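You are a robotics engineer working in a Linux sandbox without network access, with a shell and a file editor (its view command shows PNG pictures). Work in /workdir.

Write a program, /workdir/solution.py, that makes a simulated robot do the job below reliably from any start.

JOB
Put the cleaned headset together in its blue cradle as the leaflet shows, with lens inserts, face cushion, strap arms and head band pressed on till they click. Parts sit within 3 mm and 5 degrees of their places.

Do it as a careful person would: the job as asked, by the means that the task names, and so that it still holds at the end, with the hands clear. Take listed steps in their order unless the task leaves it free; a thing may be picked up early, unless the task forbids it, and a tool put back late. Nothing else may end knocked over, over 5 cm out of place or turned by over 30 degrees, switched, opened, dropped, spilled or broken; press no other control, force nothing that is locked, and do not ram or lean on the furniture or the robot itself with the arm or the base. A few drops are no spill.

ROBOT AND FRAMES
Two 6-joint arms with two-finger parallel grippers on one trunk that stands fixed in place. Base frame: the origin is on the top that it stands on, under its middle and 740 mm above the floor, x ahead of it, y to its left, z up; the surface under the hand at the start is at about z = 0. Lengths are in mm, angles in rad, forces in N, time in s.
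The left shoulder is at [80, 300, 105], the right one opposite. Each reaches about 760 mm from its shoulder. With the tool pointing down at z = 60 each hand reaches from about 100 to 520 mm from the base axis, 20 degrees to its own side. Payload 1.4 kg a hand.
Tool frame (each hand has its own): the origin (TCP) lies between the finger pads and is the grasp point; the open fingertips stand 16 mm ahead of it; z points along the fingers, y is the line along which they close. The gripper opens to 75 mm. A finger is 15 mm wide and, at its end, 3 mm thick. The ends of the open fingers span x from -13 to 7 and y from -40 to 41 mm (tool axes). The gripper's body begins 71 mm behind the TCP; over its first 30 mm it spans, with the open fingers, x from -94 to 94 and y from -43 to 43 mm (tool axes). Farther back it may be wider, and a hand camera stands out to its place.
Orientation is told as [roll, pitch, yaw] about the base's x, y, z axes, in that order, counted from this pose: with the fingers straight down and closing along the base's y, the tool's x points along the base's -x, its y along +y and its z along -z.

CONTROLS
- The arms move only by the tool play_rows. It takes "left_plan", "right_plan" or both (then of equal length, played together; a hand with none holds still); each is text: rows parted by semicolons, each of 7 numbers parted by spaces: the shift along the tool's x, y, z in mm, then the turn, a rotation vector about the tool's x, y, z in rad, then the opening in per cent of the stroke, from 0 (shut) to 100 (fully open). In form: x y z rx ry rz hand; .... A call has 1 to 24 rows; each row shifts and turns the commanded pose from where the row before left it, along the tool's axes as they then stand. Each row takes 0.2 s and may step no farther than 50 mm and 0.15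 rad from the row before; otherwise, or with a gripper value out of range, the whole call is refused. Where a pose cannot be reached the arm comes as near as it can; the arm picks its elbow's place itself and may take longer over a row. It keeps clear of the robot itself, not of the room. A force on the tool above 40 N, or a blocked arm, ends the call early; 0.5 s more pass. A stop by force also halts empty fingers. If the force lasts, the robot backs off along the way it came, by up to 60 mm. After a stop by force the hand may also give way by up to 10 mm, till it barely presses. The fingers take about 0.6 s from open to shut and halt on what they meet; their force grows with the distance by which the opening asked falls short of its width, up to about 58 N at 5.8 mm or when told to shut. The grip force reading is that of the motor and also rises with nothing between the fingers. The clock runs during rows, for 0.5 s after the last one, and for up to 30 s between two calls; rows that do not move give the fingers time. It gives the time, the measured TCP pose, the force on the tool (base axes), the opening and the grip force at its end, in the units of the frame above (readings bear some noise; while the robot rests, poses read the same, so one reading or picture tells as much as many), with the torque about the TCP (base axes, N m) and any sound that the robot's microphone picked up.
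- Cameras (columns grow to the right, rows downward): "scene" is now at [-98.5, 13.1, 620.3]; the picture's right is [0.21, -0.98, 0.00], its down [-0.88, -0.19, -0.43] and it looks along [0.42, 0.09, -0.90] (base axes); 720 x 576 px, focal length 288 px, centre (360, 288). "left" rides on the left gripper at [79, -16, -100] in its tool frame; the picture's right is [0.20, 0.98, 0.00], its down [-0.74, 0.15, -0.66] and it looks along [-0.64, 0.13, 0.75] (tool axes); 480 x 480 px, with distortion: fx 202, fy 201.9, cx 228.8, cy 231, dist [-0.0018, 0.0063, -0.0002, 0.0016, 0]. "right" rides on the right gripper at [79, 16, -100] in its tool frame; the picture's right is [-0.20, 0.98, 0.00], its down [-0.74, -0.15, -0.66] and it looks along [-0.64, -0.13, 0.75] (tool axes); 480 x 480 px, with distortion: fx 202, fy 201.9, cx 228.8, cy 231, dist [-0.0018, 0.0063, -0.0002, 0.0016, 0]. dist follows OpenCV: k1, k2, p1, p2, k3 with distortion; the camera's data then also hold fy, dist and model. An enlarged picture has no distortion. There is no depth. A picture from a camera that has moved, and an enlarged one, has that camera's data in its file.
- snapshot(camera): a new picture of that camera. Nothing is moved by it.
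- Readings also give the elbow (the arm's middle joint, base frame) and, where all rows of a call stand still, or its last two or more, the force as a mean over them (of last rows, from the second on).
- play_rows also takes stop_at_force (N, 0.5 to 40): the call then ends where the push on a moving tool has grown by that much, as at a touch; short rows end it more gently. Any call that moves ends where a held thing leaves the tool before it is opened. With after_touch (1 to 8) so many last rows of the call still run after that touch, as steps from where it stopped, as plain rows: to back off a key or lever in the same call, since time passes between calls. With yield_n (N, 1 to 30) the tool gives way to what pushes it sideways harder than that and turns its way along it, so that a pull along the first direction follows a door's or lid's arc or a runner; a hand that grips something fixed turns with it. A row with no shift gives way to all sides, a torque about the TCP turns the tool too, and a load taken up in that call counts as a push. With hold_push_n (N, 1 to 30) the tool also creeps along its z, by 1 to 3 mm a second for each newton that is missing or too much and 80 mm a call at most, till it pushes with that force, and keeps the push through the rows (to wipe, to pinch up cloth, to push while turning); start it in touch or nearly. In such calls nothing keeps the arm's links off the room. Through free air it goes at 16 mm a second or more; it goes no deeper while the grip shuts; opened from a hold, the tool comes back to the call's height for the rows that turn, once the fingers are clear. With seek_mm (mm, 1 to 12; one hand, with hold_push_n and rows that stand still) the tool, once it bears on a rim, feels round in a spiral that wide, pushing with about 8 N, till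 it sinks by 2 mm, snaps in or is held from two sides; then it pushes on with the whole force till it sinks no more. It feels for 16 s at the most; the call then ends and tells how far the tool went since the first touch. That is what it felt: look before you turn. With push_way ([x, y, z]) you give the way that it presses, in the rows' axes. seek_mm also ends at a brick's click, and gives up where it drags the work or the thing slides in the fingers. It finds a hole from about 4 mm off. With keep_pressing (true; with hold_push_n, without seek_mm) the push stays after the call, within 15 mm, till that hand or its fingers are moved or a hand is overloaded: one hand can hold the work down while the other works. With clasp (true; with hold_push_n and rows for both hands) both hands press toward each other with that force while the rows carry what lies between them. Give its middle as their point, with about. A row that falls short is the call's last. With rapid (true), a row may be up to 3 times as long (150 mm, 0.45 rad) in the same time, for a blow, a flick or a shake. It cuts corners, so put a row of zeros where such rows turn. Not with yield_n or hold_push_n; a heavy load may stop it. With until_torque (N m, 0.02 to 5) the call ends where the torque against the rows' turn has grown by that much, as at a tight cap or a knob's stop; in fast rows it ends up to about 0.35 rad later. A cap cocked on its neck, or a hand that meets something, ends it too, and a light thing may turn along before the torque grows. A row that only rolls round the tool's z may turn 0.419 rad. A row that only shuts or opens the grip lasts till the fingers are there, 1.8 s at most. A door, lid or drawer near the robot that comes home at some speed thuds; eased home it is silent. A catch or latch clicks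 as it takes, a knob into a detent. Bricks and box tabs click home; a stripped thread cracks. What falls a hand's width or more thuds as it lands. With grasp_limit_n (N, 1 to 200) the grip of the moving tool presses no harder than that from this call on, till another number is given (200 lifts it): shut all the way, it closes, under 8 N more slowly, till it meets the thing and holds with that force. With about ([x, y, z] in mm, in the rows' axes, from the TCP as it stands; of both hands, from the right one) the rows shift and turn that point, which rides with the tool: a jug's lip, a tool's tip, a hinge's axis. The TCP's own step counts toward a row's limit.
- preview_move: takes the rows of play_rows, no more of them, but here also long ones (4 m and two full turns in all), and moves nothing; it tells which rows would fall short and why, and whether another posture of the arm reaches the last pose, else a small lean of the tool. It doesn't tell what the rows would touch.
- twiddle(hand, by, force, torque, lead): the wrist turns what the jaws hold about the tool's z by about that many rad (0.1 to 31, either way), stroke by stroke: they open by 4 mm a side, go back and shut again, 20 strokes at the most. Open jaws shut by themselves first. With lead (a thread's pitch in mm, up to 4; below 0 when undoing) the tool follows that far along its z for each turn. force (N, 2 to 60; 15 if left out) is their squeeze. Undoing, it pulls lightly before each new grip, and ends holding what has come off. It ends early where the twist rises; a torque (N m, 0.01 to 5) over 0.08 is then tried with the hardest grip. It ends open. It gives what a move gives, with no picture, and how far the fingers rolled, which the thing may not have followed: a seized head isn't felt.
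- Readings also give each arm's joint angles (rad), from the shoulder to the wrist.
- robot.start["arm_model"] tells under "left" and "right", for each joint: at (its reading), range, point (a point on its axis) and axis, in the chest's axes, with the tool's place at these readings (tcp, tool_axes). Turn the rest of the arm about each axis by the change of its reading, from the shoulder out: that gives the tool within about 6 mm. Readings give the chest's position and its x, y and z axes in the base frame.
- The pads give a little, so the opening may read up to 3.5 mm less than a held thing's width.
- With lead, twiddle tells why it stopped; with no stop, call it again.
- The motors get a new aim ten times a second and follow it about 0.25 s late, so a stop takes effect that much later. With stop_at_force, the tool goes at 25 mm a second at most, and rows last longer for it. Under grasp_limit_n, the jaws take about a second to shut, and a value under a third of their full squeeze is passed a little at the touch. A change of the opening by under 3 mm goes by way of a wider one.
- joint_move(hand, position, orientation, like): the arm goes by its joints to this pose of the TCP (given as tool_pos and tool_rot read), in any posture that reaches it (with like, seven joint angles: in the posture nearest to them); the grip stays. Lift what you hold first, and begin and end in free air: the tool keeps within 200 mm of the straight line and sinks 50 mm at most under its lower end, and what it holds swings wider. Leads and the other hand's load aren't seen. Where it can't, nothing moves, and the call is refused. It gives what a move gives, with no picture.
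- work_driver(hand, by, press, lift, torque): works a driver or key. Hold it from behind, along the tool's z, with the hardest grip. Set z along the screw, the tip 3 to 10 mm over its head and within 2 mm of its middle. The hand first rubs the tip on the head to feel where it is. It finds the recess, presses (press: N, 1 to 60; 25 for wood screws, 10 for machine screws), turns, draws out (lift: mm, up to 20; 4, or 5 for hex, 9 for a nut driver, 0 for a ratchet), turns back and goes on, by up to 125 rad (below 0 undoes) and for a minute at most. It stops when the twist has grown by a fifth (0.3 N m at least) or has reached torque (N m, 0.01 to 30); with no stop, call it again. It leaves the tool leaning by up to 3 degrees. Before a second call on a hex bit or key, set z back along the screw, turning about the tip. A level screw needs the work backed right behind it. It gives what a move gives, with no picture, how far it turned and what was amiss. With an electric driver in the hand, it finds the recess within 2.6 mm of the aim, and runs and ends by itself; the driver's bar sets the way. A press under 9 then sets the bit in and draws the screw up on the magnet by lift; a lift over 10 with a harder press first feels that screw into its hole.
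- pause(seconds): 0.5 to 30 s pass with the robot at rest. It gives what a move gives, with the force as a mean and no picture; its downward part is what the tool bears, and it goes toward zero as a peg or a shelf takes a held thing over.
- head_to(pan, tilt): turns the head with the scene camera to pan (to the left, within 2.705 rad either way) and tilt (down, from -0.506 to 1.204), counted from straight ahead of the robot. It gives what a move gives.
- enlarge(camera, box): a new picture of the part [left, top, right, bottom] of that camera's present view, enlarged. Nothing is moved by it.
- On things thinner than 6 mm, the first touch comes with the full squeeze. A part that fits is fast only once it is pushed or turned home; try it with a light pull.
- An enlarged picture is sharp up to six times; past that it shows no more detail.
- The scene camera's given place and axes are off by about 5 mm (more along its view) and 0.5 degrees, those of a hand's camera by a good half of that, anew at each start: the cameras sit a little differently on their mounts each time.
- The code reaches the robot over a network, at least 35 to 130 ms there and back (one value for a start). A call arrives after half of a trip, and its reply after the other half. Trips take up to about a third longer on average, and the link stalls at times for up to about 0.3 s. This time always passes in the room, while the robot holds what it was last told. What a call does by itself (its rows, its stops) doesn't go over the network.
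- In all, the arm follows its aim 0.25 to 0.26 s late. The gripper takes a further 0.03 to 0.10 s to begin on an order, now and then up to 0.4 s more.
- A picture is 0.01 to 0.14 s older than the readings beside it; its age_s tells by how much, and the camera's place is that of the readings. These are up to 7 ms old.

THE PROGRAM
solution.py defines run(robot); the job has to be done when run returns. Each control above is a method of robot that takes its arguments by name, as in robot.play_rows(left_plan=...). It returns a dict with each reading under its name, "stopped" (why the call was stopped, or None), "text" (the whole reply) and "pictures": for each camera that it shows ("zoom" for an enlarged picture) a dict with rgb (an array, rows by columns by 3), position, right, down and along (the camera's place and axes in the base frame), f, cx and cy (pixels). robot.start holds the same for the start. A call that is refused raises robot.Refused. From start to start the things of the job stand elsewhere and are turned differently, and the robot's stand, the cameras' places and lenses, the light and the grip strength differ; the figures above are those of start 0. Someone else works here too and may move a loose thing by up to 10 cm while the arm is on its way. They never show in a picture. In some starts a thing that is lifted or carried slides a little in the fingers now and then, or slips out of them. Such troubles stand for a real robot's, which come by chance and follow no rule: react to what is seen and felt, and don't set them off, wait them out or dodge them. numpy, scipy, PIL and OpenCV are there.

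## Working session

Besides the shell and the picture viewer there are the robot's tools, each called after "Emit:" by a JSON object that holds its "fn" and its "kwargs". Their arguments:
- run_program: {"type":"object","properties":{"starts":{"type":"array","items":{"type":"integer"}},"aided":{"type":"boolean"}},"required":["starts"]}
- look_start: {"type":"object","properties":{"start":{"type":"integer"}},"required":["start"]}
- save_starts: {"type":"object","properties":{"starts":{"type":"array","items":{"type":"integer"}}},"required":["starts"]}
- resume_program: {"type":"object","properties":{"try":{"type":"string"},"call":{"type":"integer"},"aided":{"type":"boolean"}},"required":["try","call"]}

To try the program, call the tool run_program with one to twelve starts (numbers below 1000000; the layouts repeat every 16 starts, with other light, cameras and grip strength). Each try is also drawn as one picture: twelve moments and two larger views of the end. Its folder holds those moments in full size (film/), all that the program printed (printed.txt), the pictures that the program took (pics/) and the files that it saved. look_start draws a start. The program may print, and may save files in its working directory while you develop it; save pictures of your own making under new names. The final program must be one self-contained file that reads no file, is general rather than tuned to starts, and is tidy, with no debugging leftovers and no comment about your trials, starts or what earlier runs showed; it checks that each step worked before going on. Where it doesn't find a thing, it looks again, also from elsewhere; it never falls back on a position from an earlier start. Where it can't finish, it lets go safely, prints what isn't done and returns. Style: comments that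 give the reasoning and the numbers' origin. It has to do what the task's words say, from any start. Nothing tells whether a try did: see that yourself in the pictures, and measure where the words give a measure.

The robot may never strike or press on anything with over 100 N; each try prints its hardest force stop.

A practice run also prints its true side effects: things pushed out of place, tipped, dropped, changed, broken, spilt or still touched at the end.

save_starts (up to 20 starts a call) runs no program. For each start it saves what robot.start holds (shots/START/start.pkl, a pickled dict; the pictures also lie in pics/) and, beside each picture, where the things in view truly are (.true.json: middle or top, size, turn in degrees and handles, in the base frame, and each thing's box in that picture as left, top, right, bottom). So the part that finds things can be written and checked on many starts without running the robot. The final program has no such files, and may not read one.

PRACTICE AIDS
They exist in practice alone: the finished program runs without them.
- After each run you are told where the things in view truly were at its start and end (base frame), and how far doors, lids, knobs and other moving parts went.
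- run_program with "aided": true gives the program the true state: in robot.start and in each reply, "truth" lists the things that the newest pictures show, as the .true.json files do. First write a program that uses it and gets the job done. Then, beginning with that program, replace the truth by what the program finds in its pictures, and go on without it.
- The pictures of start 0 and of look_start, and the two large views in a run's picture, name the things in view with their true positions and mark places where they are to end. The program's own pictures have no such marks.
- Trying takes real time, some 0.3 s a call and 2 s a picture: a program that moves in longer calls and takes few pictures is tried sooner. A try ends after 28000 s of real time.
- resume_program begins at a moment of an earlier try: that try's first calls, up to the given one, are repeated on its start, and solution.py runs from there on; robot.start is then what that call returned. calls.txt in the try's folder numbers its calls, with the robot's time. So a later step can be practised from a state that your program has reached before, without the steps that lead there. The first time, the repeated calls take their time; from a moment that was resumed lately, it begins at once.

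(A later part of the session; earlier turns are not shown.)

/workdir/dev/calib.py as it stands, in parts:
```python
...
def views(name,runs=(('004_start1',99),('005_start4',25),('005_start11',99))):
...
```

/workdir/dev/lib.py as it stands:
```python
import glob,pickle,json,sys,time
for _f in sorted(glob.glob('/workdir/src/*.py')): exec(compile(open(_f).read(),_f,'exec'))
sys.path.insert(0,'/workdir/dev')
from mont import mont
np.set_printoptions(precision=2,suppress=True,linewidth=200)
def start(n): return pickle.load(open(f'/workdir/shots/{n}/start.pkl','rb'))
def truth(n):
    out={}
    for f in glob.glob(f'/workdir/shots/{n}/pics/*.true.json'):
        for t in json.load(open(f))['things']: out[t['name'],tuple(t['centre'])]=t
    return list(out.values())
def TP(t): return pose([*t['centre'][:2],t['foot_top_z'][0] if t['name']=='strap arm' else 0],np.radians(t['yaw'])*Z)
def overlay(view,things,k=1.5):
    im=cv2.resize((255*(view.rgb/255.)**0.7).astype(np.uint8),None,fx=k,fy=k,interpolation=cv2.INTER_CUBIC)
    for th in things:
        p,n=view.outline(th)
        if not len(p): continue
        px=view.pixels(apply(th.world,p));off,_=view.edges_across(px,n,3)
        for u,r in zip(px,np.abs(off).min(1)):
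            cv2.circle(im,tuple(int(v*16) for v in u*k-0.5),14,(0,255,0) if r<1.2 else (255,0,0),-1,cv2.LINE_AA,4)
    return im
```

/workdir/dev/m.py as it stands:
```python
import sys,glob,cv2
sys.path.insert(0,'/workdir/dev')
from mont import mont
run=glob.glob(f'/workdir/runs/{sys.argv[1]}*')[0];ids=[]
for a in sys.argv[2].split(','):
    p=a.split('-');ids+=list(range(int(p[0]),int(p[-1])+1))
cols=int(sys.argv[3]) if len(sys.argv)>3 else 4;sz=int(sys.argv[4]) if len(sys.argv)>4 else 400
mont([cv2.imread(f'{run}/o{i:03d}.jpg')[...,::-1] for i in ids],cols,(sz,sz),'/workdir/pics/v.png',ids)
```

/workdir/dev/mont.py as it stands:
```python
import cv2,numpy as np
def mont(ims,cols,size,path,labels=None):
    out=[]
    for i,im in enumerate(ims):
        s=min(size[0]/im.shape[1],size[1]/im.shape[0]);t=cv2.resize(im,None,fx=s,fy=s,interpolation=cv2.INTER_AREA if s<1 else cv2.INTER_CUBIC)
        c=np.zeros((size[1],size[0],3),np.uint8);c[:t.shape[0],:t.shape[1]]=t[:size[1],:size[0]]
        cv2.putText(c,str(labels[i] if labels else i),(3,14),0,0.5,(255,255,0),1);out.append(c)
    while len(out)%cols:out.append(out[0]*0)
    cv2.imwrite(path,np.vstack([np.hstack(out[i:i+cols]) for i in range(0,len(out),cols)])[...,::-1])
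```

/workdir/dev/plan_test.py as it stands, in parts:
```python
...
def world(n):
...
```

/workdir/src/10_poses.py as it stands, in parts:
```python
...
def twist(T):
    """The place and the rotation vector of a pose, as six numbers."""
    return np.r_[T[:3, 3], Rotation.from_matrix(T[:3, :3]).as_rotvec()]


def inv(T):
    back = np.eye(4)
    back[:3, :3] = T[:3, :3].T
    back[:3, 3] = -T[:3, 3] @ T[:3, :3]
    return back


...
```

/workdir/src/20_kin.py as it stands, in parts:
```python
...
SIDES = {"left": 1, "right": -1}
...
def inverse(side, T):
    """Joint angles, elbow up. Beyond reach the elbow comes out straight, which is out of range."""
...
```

```bash
cd /workdir; cut -c1-230 runs/012_start10/printed.txt | sed -n '1,200p' | awk '/== face/{f=1} f' | head -90
```

```text
== face cushion right cost 0.8 w 12.6 lean 15 t 7.4
  fit [60] face=.90 | [-0.9 -3.6  0.1  0.9  0.1 -1.2] [ 0.1 -0.3 -0.  -0.   0.  -0.9]
  fit [61] face=.86 | [-2.   0.6  0.3  0.5  0.2 -0.2] [ 1.2  0.3 -0.  -0.   0.  -0.7]
  fit [62] face=.84 | [ 1.6  0.1 -0.5  0.5  0.  -0.1] [-0.9  0.1 -0.  -0.  -0.   0.3]
  fit [63] face=.85 | [-0.1  0.4  0.2 -0.6  0.1  0.6]
held w 11.1 60.0 vs plan [-0.5 -0.  -0.2 -0.9 -0.5 -0.3] est [ 433.4 -171.7   20.4] [433.0, -170.0, 36.0] yaw -88.0 tilt 1 z [19.0, 53.0]
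  fit [64, 65] crad=.81/.97 head=.89/.77 lens=.83/.85 lens=.90/.90 spac=.84/.96 face=.85/.92 | [-5.6  3.7  2.5  0.8  0.2 -1.5] [-0.1 -0.1 -0.3  0.1  0.1 -0. ]
  fit [66, 67] crad=.86/.97 head=.66/.73 lens=.84/.74 lens=.85/.75 spac=.86/.95 face=.82/.97 | [-1.   0.9  0.1  0.1  0.1 -0.1] [ 0.2 -0.1  0.3  0.2 -0.  -0.2]
  fit [68, 69] crad=.94/.96 head=.67/.73 lens=.77/.73 lens=.83/.76 spac=.82/.96 face=.82/.97 | [ 0.1  0.4 -0.  -0.2 -0.1  0.1] [ 0.   0.1 -0.2 -0.1  0.   0.1]
over t 240.1 off [-0.  -0.1 10.3  0.2 -0.1  0.2] F [-2.1, -1.9, -0.7] w 11.1
[310.0, 50.0, 89.0] yaw -90.0 tilt 0 z [72.0, 105.0]
  >> 243.3 heard snap
down t 243.3 off [-0.5 -1.   1.6 -0.3  0.1  0.1] F [6.8, 7.7, 4.1] w 11.1
  fit [70, 71] crad=.95/.96 head=.87/.73 lens=.81/.71 lens=.91/.77 spac=.72/.99 face=.90/.97 | [ 0.7 -0.9  0.5  0.   0.6 -0.1] [-0.3 -0.2 -0.3  0.4  0.2 -0.1]
seen t 243.3 off [-0.  -0.2  0.6  0.1 -0.2  0. ] F [6.8, 7.7, 4.1] w 11.1
press 4 t 245.7 off [ 0.1 -0.3  0.1  0.1 -0.2  0. ] F [2.2, 4.9, 5.0] w 11.1
press 8 t 246.9 off [ 0.5 -0.4 -0.6  0.2 -0.3  0.1] F [5.0, 5.7, 11.2] w 11.1
press 12 t 248.1 off [ 0.8 -0.2 -1.1  0.3 -0.4  0.1] F [2.4, 4.8, 13.5] w 11.1
press 16 t 249.3 off [ 0.9  0.2 -1.7  0.5 -0.4  0.1] F [3.2, 6.6, 18.5] w 11.1
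press 20 t 250.5 off [ 0.8  0.3 -2.5  0.9 -0.1  0.1] F [-1.0, 2.0, 18.1] w 11.1
press 25 t 251.7 off [ 2.3 -0.6 -4.6  0.8 -0.5  0.1] F [0.6, 2.9, 23.8] w 11.1
press 30 t 252.9 off [ 2.4 -0.8 -5.3  0.7 -0.6  0.1] F [0.0, 0.9, 27.0] w 11.1
press 35 t 254.2 off [ 2.9 -0.9 -9.8  0.4 -1.1  0.2] F [0.3, 2.5, 29.9] w 11.1
  fit [72, 73] crad=.93/.97 head=.81/.74 lens=.82/.72 lens=.84/.76 spac=.58/.99 face=.86/.98 | [ 0.3 -0.9 -0.5 -0.1 -0.2  0.3] [ 0.1 -0.1  0.4 -0.2 -0.7 -0. ]
seen t 255.8 off [ 0.  -0.3  0.4  0.4 -0.2 -0. ] F [-1.5, -0.9, 3.9] w 11.1
[310.0, 50.0, 79.0] yaw -90.0 tilt 0 z [63.0, 95.0]
  fit [74] crad=.95 head=.79 lens=.94 lens=.90 spac=.98 face=.96 | [-0.1  0.   0.   0.  -0.   0.1] [-0.  -0.1  0.  -0.  -0.   0. ]
final t 270.1 off [-0.1  0.   0.   0.  -0.   0.1] F [1.9, 0.3, 4.2] w 27.0
[310.0, 50.0, 79.0] yaw -90.0 tilt 0 z [63.0, 95.0]
== strap arm right cost 0.9 w 6 lean 28 t 270.1
  fit [75] stra=.98 slot=.53 | [-1.   2.  -6.  -0.1  0.1 -0. ] [ 1.1  0.4  0.  -0.  -0.   0.1]
  fit [76] stra=.95 slot=.53 | [ 0.3  0.1 -0.6 -0.1  0.   0. ] [ 0.1  0.3  0.  -0.  -0.   0.2]
  fit [77] stra=.97 slot=.57 | [ 0.3 -0.2 -0.5 -0.   0.  -0. ] [-0.1  0.2 -0.  -0.  -0.  -0.3]
  fit [78] stra=.93 | [ 0.2 -0.3 -0.9 -1.2  0.3  0.7]
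held w 10.4 59.7 vs plan [-1.  -0.5 -0.3 -1.4  0.7  0.6] est [ 316.9 -163.5   33.8] [316.0, -163.0, 94.0] yaw -64.0 tilt 1 z [34.0, 155.0]
  fit [79, 80] crad=.98/.95 head=.89/.74 lens=.94/.92 lens=.95/.89 spac=.94/.99 face=.92/.98 stra=.94/nan | [ 2.6  2.1  4.   0.   0.1 -0.1] [-0.1 -0.1  0.  -0.2  0.1 -0.3]
  fit [81, 82] crad=1.00/.97 head=.82/.77 lens=.92/.91 lens=.93/.90 spac=.88/.94 face=.93/.98 stra=.99/nan | [ 0.7  1.  -0.2  0.1 -0.2  0.1] [ 0.2  0.   0.1  0.  -0.1  0.2]
  fit [83, 84] crad=1.00/.97 head=.82/.76 lens=.95/.92 lens=.91/.90 spac=.82/.96 face=.93/.98 stra=.94/nan | [ 0.8  0.9 -0.2  0.  -0.1 -0.2] [ 0.1  0.  -0.   0.1 -0.   0.1]
  fit [85, 86] crad=1.00/.96 head=.80/.77 lens=.95/.91 lens=.94/.90 spac=.89/.95 face=.94/.98 stra=.98/nan | [-0.1 -0.  -0.  -0.  -0.  -0. ] [ 0.1  0.   0.   0.  -0.1  0. ]
over t 308.9 off [ 0.2  0.5 32.1  0.5 -0.4 -0. ] F [-0.2, 3.0, 1.4] w 10.4
[309.0, -42.0, 117.0] yaw -91.0 tilt 0 z [57.0, 177.0]
down t 313.2 off [-0.2 -0.3 -0.6 -0.2 -0.2 -0.1] F [3.6, 7.1, 4.8] w 10.4
  fit [87, 88] crad=.80/.97 head=.77/.79 lens=.96/.91 lens=.93/.90 spac=.91/.96 face=.87/.97 stra=.94/nan | [-1.2 -1.   0.5 -0.   0.4  0.2] [-0.5  0.1  0.1  0.1  0.3 -0.3]
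seen t 313.2 off [ 0.2  0.1 -0.5 -0.5  0.2 -0.6] F [3.6, 7.1, 4.8] w 10.4
  >> 315.3 heard snap
press 4 t 315.3 off [-0.8 -0.  -1.8 -0.6  0.7 -0.6] F [2.8, 5.6, 6.7] w 10.4
  fit [89, 90] crad=.81/.96 head=.77/.77 lens=.92/.91 lens=.94/.89 spac=.88/.97 face=.87/.97 stra=.96/nan | [-0.1 -0.3  0.1 -0.1  0.   0.1] [ 0.9 -0.1  0.1 -0.  -0.4 -0.4]
seen t 316.5 off [-0.4  0.1 -1.5 -0.6  0.4 -1.1] F [-0.1, -1.6, -1.0] w 10.4
[310.0, -42.0, 83.0] yaw -91.0 tilt 0 z [23.0, 143.0]
  fit [91] crad=.95 head=.76 lens=.93 lens=.90 spac=.94 face=.96 stra=.87 | [ 0.  0.  0.  0.  0. -0.] [-0.  -0.1  0.  -0.  -0.  -0. ]
final t 329.1 off [ 0. -0.  0.  0.  0. -0.] F [4.1, 1.2, 4.3] w 20.4
[310.0, -41.0, 83.0] yaw -91.0 tilt 0 z [23.0, 143.0]
== strap arm right cost 1.9 w 6 lean 52 t 329.1
  fit [92] stra=.90 slot=.60 | [-3.7 -4.3 -5.8  0.7 -0.4 -1. ] [-0.2 -0.5 -0.   0.   0.   0.2]
  fit [93] stra=.83 slot=.49 | [ 0.4 -0.2 -0.2 -0.  -0.   0.1] [-0.  -0.2 -0.   0.  -0.  -0. ]
  fit [94] stra=.85 slot=.50 | [ 0.8  0.7 -0.3 -0.  -0.1  0.1] [ 0.3 -0.1 -0.   0.  -0.  -0. ]
  fit [95] stra=.89 | [ 0.7  0.9  1.3 -1.1 -0.3 -1.1]
held w 5.2 59.6 vs plan [-0.2 -2.7 -0.5 -1.7 -0.2 -0.7] est [ 339.7 -213.5   36.7] [343.0, -212.0, 96.0] yaw -65.0 tilt 0 z [36.0, 157.0]
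  fit [96, 97] crad=1.00/.94 head=.96/.77 lens=.99/.92 lens=.87/.90 spac=.91/.95 face=.87/.96 stra=nan/.61 stra=.87/.26 | [14.4  7.8  9.1  0.6  0.  -0.5] [-0.2  0.6 -0.1 -0.2  0.2 -0. ]
  fit [98, 99] crad=.27/.95 head=.19/.75 lens=.34/.82 lens=.34/.90 spac=.25/.91 face=.37/.89 stra=nan/nan stra=.88/.72 | [-0.6  2.7  0.6 -0.3 -0.2  0.2] [-0.2  0.4 -0.  -0.   0.2 -0.1]
  fit [100, 101] crad=.14/.94 head=.35/.75 lens=.38/.81 lens=.11/.81 spac=.29/.92 face=.30/.84 stra=nan/nan stra=.92/.68 | [-0.7  2.4 -0.4 -0.1  0.1 -0.4] [-0.4  0.4 -0.  -0.2  0.2  0.3]
  fit [102, 103] crad=.00/.94 head=.23/.73 lens=.41/.75 lens=.08/.80 spac=.26/.91 face=.44/.86 stra=nan/nan stra=.85/.59 | [ 1.4  0.1 -2.   0.2 -0.2 -0.4] [-0.8 -1.   0.2  0.2  0.3 -0.1]
  fit [104, 105] crad=.20/.95 head=.28/.73 lens=.45/.75 lens=.11/.83 spac=.35/.88 face=.41/.86 stra=nan/nan stra=.85/.72 | [ 0.5  3.4  1.8  0.2 -0.4 -0.5] [-0.6  0.7  0.  -0.1  0.4  0.3]
  fit [106, 107] crad=.35/.95 head=.33/.73 lens=.29/.78 lens=.14/.79 spac=.48/.89 face=.45/.87 stra=nan/nan stra=.88/.66 | [ 0.3  3.   3.4 -0.3 -0.4 -0.4] [-0.8  0.3 -0.2 -0.3  0.5  0.1]
over t 395.8 off [-1.7 -0.1 33.8  1.1 -0.9  1.3] F [-1.4, -7.3, -3.3] w 5.2
[311.0, 152.0, 100.0] yaw -89.0 tilt 2 z [40.0, 161.0]
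down t 400.6 off [-3.4 -0.5 11.1  0.8  0.5  0.7] F [0.4, 10.2, 9.4] w 5.2
  fit [108, 109] crad=.36/.94 head=.15/.73 lens=.31/nan lens=.19/.78 spac=.29/.94 face=.38/.93 stra=.29/nan stra=.89/nan | [-1.1  2.1  1.9 -0.1  0.2  0.4] [-0.5  0.3  0.1  0.1  0.3  0.1]
seen t 400.6 off [-3.4 -0.5 11.1  0.8  0.5  0.7] F [0.4, 10.2, 9.4] w 5.2
press 4 t 402.9 off [-3.8 -1.2  9.8  0.8  0.8  0.7] F [-0.4, 9.1, 12.6] w 5.2
press 8 t 404.1 off [-3.2 -1.8  8.9  0.5  0.7  0.6] F [-1.2, 6.0, 13.9] w 5.2
press 12 t 405.3 off [-2.8 -2.4  8.1  0.4  0.7  0.7] F [-0.6, 5.8, 17.8] w 5.2
press 16 t 406.5 off [-0.8 -2.9  6.6  0.4  0.2  0.7] F [-0.4, -0.5, 18.2] w 5.2
press 20 t 407.7 off [ 1.2 -3.9  4.   0.1 -0.2  0.6] F [-0.6, 2.4, 21.9] w 5.2
press 25 t 408.9 off [ 2.5 -4.5 -1.4 -0.5 -0.7  0.5] F [-1.3, 0.5, 26.1] w 5.2
press 30 t 410.2 off [ 3.  -5.1 -2.8 -0.6 -0.9  0.5] F [-0.6, 5.4, 32.5] w 5.2
  >> 411.2 stopped stopped in row 3 (right hand): the arm was blocked; the commanded pose is now the measured one
  >> 411.2 stops so far 1
  >> 411.2 stopped in row 3 (right hand) the arm was blocked; the commanded pose is now the measured one
Traceback (most recent call last):
  File "solution.py", line 1134, in run
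    arm.send([base+arm.lean(-F*Z,apply(part.world,part.mates).mean(0))]);rep(f'press {F}')
    ~~~~~~~~^^^^^^^^^^^^^^^^^^^^^^^^^^^^^^^^^^^^^^^^^^^^^^^^^^^^^^^^^^^^
  File "solution.py", line 672, in send
    raise Setback(f"{self.side} arm: {self.reply['stopped'] or 'a row fell short'}")
<run_path>.Setback: right arm: stopped in row 3 (right hand): the arm was blocked; the commanded pose is now the measured one
```

```bash
cd /workdir; python3 dev/m.py 012 98-109 4 400
```

```text
(no output)
```

View /workdir/pics/v.png

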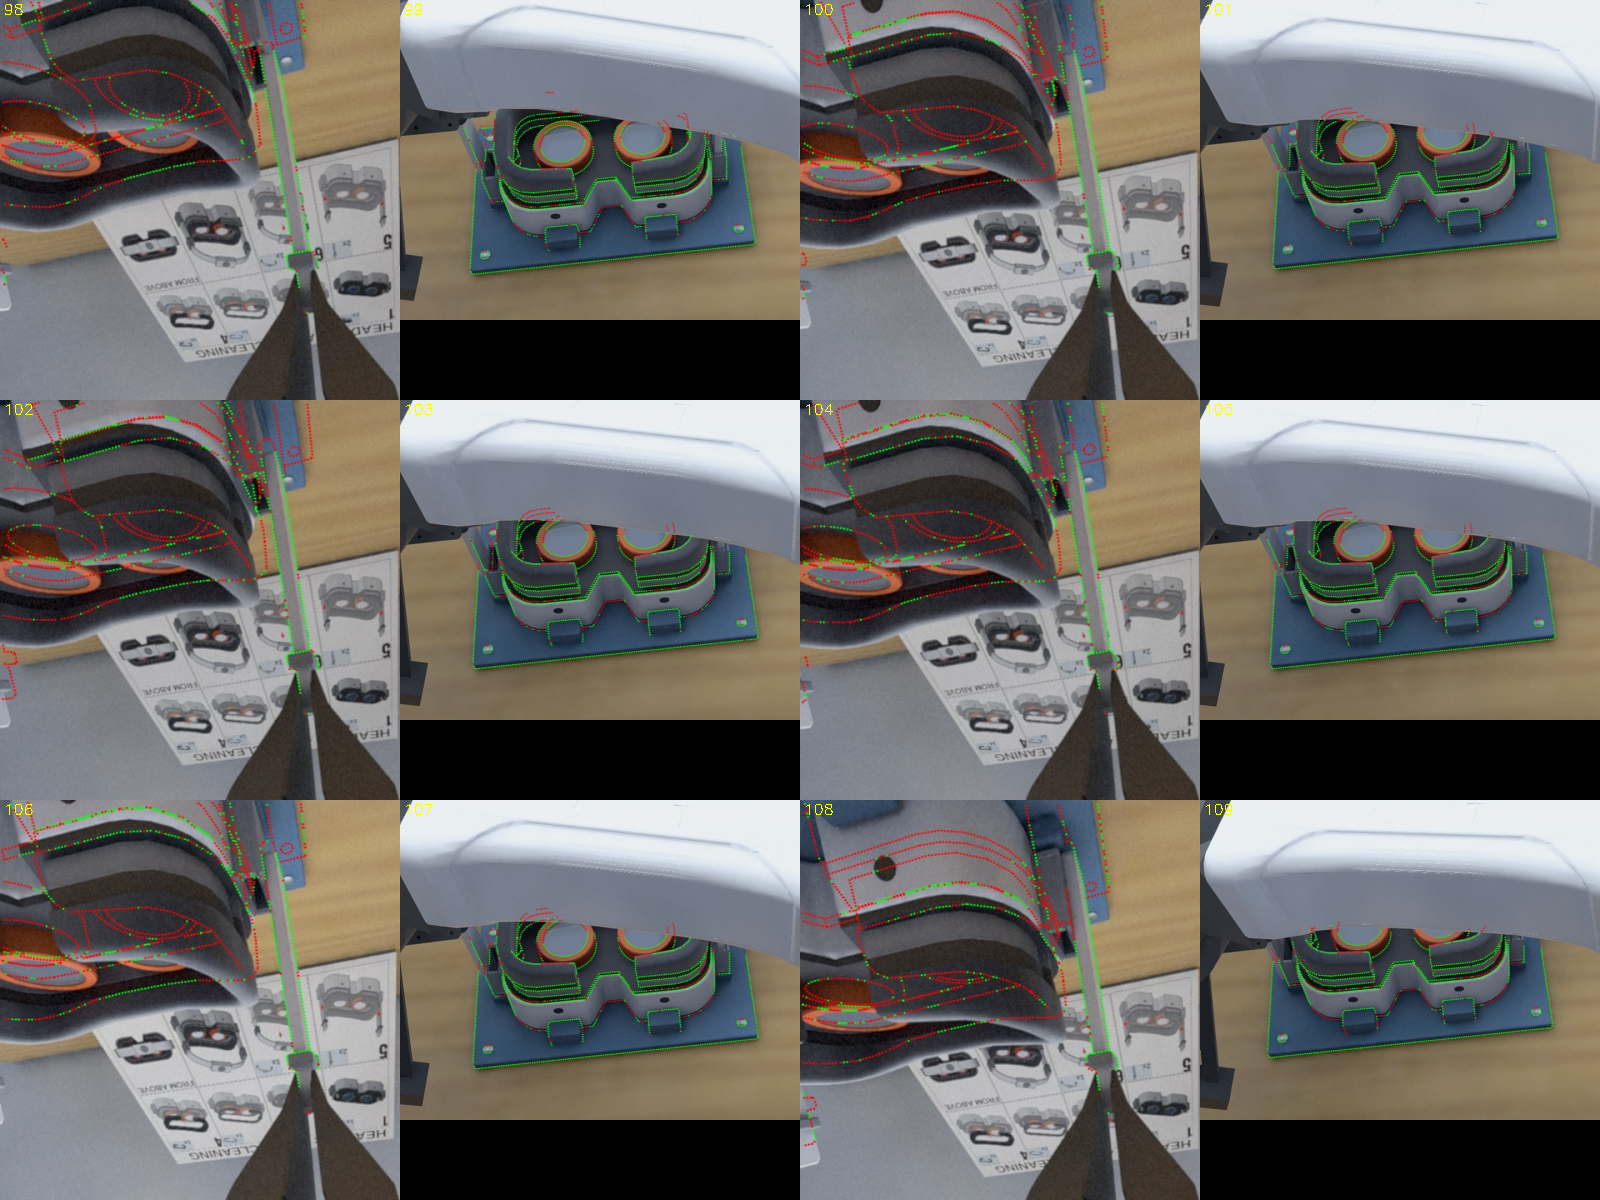

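```bash
cd /workdir; cat > dev/recs.py <<'E'
exec(open('/workdir/dev/lib.py').read())
def recs(run):
    out=[]
    with open(glob.glob(f'/workdir/runs/{run}*/views.pkl')[0],'rb') as f:
        while True:
            try: out.append(pickle.load(f))
            except EOFError: return out
E
cat > /tmp/b.py <<'E'
exec(open('/workdir/dev/recs.py').read())
np.set_printoptions(precision=2,suppress=True,linewidth=200)
for r in recs('012'):
    for s in SIDES:
        if s in r['before']:
            v=[v for v in r['views'] if v['cam']==s+'cam'][0]
            sh=np.nanmean(list(v['share'].values()))
            m=r['arms'][s]['motors'];d=inverse(s,r['local'][s])-m
            if sh>.7: print(r['n'],s[0],m,np.round(d*1000).astype(int),'%.2f'%sh,v['fitted'][0], np.round((r['arms'][s]['cmd']-m)*1000).astype(int))
E
python3 /tmp/b.py; cut -c1-200 runs/012_start10/printed.txt | head -5
```

```text
4 l [0.33 0.55 1.3  1.19 1.56 1.78] [ -3  22 -43  53   5  -2] 0.99 p0 [  8  24 -25  -9  -9  17]
5 l [0.33 0.62 1.35 1.14 1.57 1.78] [ -7  28 -49  57   0  -5] 0.91 p0 [ 8 26 -2 -5 16 12]
6 l [0.33 0.63 1.4  1.07 1.57 1.78] [ -7  31 -53  62  -2  -6] 0.83 p0 [ 10  25   9 -12  18  10]
8 l [0.74 0.28 1.57 1.19 1.6  1.81] [-20  22 -15  35 -11 -13] 0.96 cradle [  8 -25  13  16  13  18]
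10 l [0.76 0.35 1.54 1.21 1.6  1.82] [-20  21 -19  37 -10 -13] 0.91 cradle [  5  25 -24  19  15  15]
12 l [0.76 0.35 1.56 1.18 1.6  1.8 ] [-20  20 -16  37 -10 -14] 0.92 cradle [ 3 11  4 -8  8 21]
14 l [0.76 0.36 1.56 1.18 1.61 1.84] [-21  19 -14  36  -9 -14] 0.89 cradle [ 2  9  3 -8  9 15]
16 l [0.76 0.36 1.6  1.14 1.62 1.82] [-21  20 -19  41  -9 -10] 0.91 cradle [  5  22  15 -23  15 -15]
18 l [0.76 0.36 1.6  1.14 1.61 1.82] [-18  22 -18  38  -7 -11] 0.86 cradle [ 3  3 -2  1  3  0]
22 l [ 0.77 -0.28  2.33  0.97  1.57  1.79] [-21  21 -16  36  -1 -14] 0.89 p1 [  6  13  14 -20  -9  22]
23 l [ 0.77 -0.2   2.34  0.97  1.57  1.8 ] [-21  22 -16  35   1 -14] 0.87 p1 [ 4 13  9 -9 -3 13]
24 l [ 0.78 -0.17  2.4   0.87  1.57  1.8 ] [-24  24 -16  33  -2 -18] 0.80 p1 [  0  12  10 -14  -4 -22]
26 l [ 0.87  0.1   1.77  1.14  1.58 -1.76] [-28  16  -5  30 -21 -20] 0.93 cradle [  2  18 -23  20  13 -15]
28 l [ 0.86  0.18  1.76  1.16  1.58 -1.76] [-22  18  -9  30 -20 -22] 0.92 cradle [ -8  22 -31  25  18  16]
30 l [ 0.86  0.19  1.78  1.13  1.59 -1.76] [-25  18  -8  32 -20 -21] 0.92 cradle [ -4  -7  -2  -6   9 -18]
32 l [ 0.86  0.19  1.78  1.13  1.59 -1.77] [-26  18  -7  31 -17 -22] 0.91 cradle [ -5 -19  -1  -6 -19  -9]
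34 l [ 0.86  0.19  1.78  1.13  1.58 -1.78] [-25  19  -8  32 -16 -20] 0.91 cradle [ -4 -20  -2  -5 -17  -6]
36 l [ 0.86  0.2   1.81  1.1   1.58 -1.77] [-25  18 -11  35 -16 -23] 0.91 cradle [ -3  19  13 -21  -8  15]
38 l [ 0.86  0.2   1.81  1.1   1.58 -1.76] [-30  19 -10  34 -20 -24] 0.91 cradle [-2  0  3 -2 -3  2]
41 l [ 0.03  0.39  1.52  1.14  1.33 -1.75] [-15  29 -38  44 -19  -2] 0.88 p2 [  3  23 -23  -6 -17 -16]
42 l [ 0.    0.46  1.56  1.14  1.33 -1.78] [-10  30 -40  46 -17   4] 0.84 p2 [ -7  24   8  -7  -7 -16]
43 l [ 0.01  0.47  1.62  1.06  1.33 -1.77] [-15  26 -38  44 -17  -2] 0.89 p2 [  4  24  10 -11 -18  20]
45 l [ 0.73  0.26  1.54  1.06  1.39 -0.84] [-20  16  -8  34 -16 -18] 0.91 cradle [  2  21 -20 -11  14  18]
47 l [ 0.73  0.35  1.51  1.08  1.39 -0.82] [-21  17 -10  33 -14 -18] 0.89 cradle [  4  27 -35  25  10  13]
49 l [ 0.73  0.35  1.51  1.07  1.39 -0.82] [-21  16  -8  33 -13 -17] 0.88 cradle [ 2 11  5 -8  6 17]
51 l [ 0.73  0.35  1.52  1.06  1.39 -0.82] [-21  18 -10  36 -12 -16] 0.89 cradle [  1  13   0  -3 -11 -16]
53 l [ 0.73  0.35  1.52  1.06  1.39 -0.82] [-21  19 -10  35 -11 -16] 0.90 cradle [  1 -12  -6   0 -22  -7]
55 l [ 0.73  0.36  1.58  0.99  1.39 -0.82] [-21  16  -8  33 -11 -16] 0.88 cradle [  0  19  12 -20  -9  -6]
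57 l [ 0.73  0.36  1.58  0.99  1.39 -0.82] [-22  18  -9  33 -13 -18] 0.89 cradle [-1  1  2 -3 -3 -2]
60 r [ 0.29  0.55  1.29  1.14  1.32 -1.31] [  3  -4   6 -18   6 -14] 0.90 p3 [  3  14  -3 -24 -17 -11]
61 r [ 0.28  0.62  1.31  1.16  1.31 -1.27] [ 10 -12  18 -31  12  -8] 0.86 p3 [ -4  20  22  16 -17  10]
62 r [ 0.29  0.65  1.35  1.09  1.31 -1.26] [  7 -22  35 -45  14 -11] 0.84 p3 [  3  20  20 -26 -21   7]
64 r [ 0.88  0.59  1.02  1.26  1.4  -0.66] [ 29 -23  41 -60  33 -14] 0.86 cradle [ 0 20 -8 12 16  8]
66 r [ 0.85  0.68  1.01  1.28  1.38 -0.67] [ 33 -23  40 -59  35 -13] 0.82 cradle [ -5  21 -20  20 -21   6]
68 r [ 0.85  0.68  1.03  1.26  1.38 -0.67] [ 32 -23  40 -59  32 -12] 0.81 cradle [ -4  13   7 -11  15  -5]
70 r [ 0.85  0.67  1.07  1.23  1.37 -0.67] [ 32 -13  27 -47  38 -15] 0.86 cradle [ -7 -25  30 -37 -17   8]
72 r [ 0.85  0.66  1.1   1.2   1.38 -0.67] [ 29 -13  25 -46  34 -14] 0.80 cradle [-1 17  9 -3 10 -2]
75 r [ 0.47 -0.33  1.98  0.96  1.56  0.06] [ 36 -16   4 -20  36  -7] 0.75 p4 [  5  11  23 -28  17   8]
76 r [ 0.46 -0.24  2.    0.93  1.56  0.04] [ 36 -17   3 -17  35  -7] 0.74 p4 [ -8   8  22 -24 -20 -11]
77 r [ 0.46 -0.21  2.05  0.85  1.56  0.04] [ 35 -19   3 -15  35  -8] 0.77 p4 [ -7  13  20 -27 -21 -12]
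79 r [0.88 0.08 1.49 1.21 1.94 0.86] [ 40 -13  15 -28  35  -4] 0.94 cradle [  5  15 -25  23  21  12]
81 r [0.88 0.15 1.47 1.23 1.95 0.85] [ 45 -12  15 -28  40   2] 0.92 cradle [ -1  17 -26  22  16  -7]
83 r [0.87 0.15 1.49 1.21 1.94 0.85] [ 50 -11  15 -28  43   2] 0.91 cradle [ -3 -23   9 -11  10  -5]
85 r [0.87 0.15 1.49 1.2  1.95 0.86] [ 49 -11  15 -29  43   1] 0.93 cradle [ -3 -10   7 -10   9 -11]
87 r [0.87 0.15 1.63 1.08 1.94 0.86] [ 41  -9  10 -25  34  -1] 0.88 cradle [ -9 -29  26 -32 -19 -12]
89 r [0.87 0.14 1.64 1.07 1.93 0.86] [ 39 -10  12 -26  32  -2] 0.88 cradle [-1 -1  2 -1 -1 -1]
92 r [ 0.15 -0.75  2.43  0.5   1.33 -0.16] [ 24 -24  -4  -4  31 -26] 0.75 p5 [ -5  -5  20 -31 -28 -20]
96 r [1.25 0.63 0.85 1.21 2.42 1.11] [ 33  12  -5 -18  38  -8] 0.92 cradle [  0  12 -11  11  17   5]
  fit [1] crad=.93 head=.89 | [-5.  -0.9 -7.6 -0.1  0.4 -0. ]
  fit [2] grip=.99 | [ 0.8  1.2 -0.9 -0.1  0.1  0.1]
  fit [3] grip=1.00 | [-0.3  1.4 -0.6 -0.1 -0.   0. ]
== lens insert left cost 1.5 w 46 lean 0 t 3.9
  fit [4] lens=.99 | [-2.7  1.8 -1.5 -1.7 -0.7 -0.1] [-0.2 -0.2 -0.  -0.   0.  -0.1]
```

```bash
cd /workdir; cat > /tmp/b.py <<'E'
exec(open('/workdir/dev/plan_test.py').read().split("if __name__")[0])
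ims=[]
for n in range(16):
    fixed,parts=world(n);V=fixed[0].world
    f=lambda t:(lambda w:f'{w[0]:.0f},{w[1]:.0f},{np.degrees(w[5]):.0f}')(twist(t))
    print(n,'V',f(V),'leaf',f(inv(V)@fixed[2].world),'rack',f(fixed[3].world),'|',' '.join(p.name[:2]+':'+f(p.world) for p in parts if p.name[:2]!='st'),start(n)['head pan, tilt'])
    ims.append(start(n)['pictures']['scene']['rgb'][20:500])
mont(ims,4,(480,320),'/workdir/pics/v.png',list(range(16)))
E
python3 /tmp/b.py
```

```text
0 V 310,150,-90 leaf 81,191,6 rack 178,-8,-74 | le:431,120,28 le:443,390,-99 sp:132,483,-82 fa:417,-82,-87 he:452,-280,147 [0.209, 1.124]
1 V 310,50,-90 leaf 0,213,0 rack 226,-133,-96 | le:162,84,-31 le:453,78,-104 sp:411,316,29 fa:363,-153,176 he:365,-351,-16 [-0.054, 1.04]
2 V 310,150,-90 leaf -23,160,-1 rack 286,-92,-93 | le:227,297,149 le:386,397,97 sp:416,542,115 fa:392,-130,-90 he:93,147,34 [0.335, 0.988]
3 V 310,-50,-90 leaf 0,213,0 rack 191,-202,-76 | le:138,7,-5 le:241,143,-136 sp:401,264,-5 fa:453,-195,-81 he:262,-351,-162 [-0.206, 1.019]
4 V 310,100,-90 leaf -9,201,1 rack 230,-92,-116 | le:438,115,38 le:242,304,-98 sp:418,375,-84 fa:405,-128,-75 he:396,-264,-6 [0.161, 1.009]
5 V 310,250,-90 leaf 0,190,0 rack 242,20,-54 | le:321,507,125 le:400,566,72 sp:180,483,4 fa:253,-205,30 he:427,8,73 [0.291, 1.112]
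6 V 310,100,-90 leaf 0,213,0 rack 198,-70,-103 | le:167,162,108 le:185,249,33 sp:353,350,-121 fa:442,-71,-75 he:366,-213,-8 [0.18, 0.993]
7 V 365,-130,-45 leaf -1,156,0 rack 510,-318,-42 | le:514,-219,-65 le:222,-292,136 sp:225,148,32 fa:486,-528,145 he:328,-382,3 [-0.22, 0.988]
8 V 310,100,-90 leaf 0,196,-1 rack 184,15,-96 | le:403,473,-132 le:200,163,-116 sp:306,321,156 fa:406,-221,137 he:241,-363,169 [-0.03, 1.037]
9 V 310,250,-90 leaf 0,190,0 rack 261,64,-94 | le:163,150,31 le:163,150,31 sp:290,551,-135 fa:409,-99,-26 he:197,-158,65 [0.26, 1.19]
10 V 310,50,-90 leaf 0,213,0 rack 328,-188,-64 | le:460,118,-82 le:191,185,174 sp:410,300,-101 fa:435,-170,-88 he:369,-350,153 [-0.117, 0.955]
11 V 310,50,-90 leaf 0,213,0 rack 231,-186,-90 | le:231,259,98 le:231,259,98 sp:428,327,-74 fa:346,-175,-94 he:392,-333,165 [0.119, 1.059]
12 V 310,-50,-90 leaf -19,211,0 rack 394,-259,-88 | le:240,331,105 le:132,31,114 sp:387,264,-134 fa:427,-444,38 he:150,-178,-99 [-0.169, 1.11]
13 V 260,150,-90 leaf -77,156,1 rack 251,-78,-101 | le:361,98,171 le:62,114,-69 sp:234,500,104 fa:368,-222,20 he:409,-74,-3 [0.188, 1.145]
14 V 310,50,-90 leaf 60,207,-1 rack 167,-154,-79 | le:110,123,-60 le:421,222,-96 sp:223,343,-126 fa:321,-192,-90 he:425,-379,48 [-0.007, 1.023]
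15 V 310,50,-90 leaf 19,215,0 rack 243,-184,-93 | le:135,111,-122 le:255,258,90 sp:419,344,-43 fa:415,-129,-171 he:298,-386,1 [-0.045, 1.026]
```

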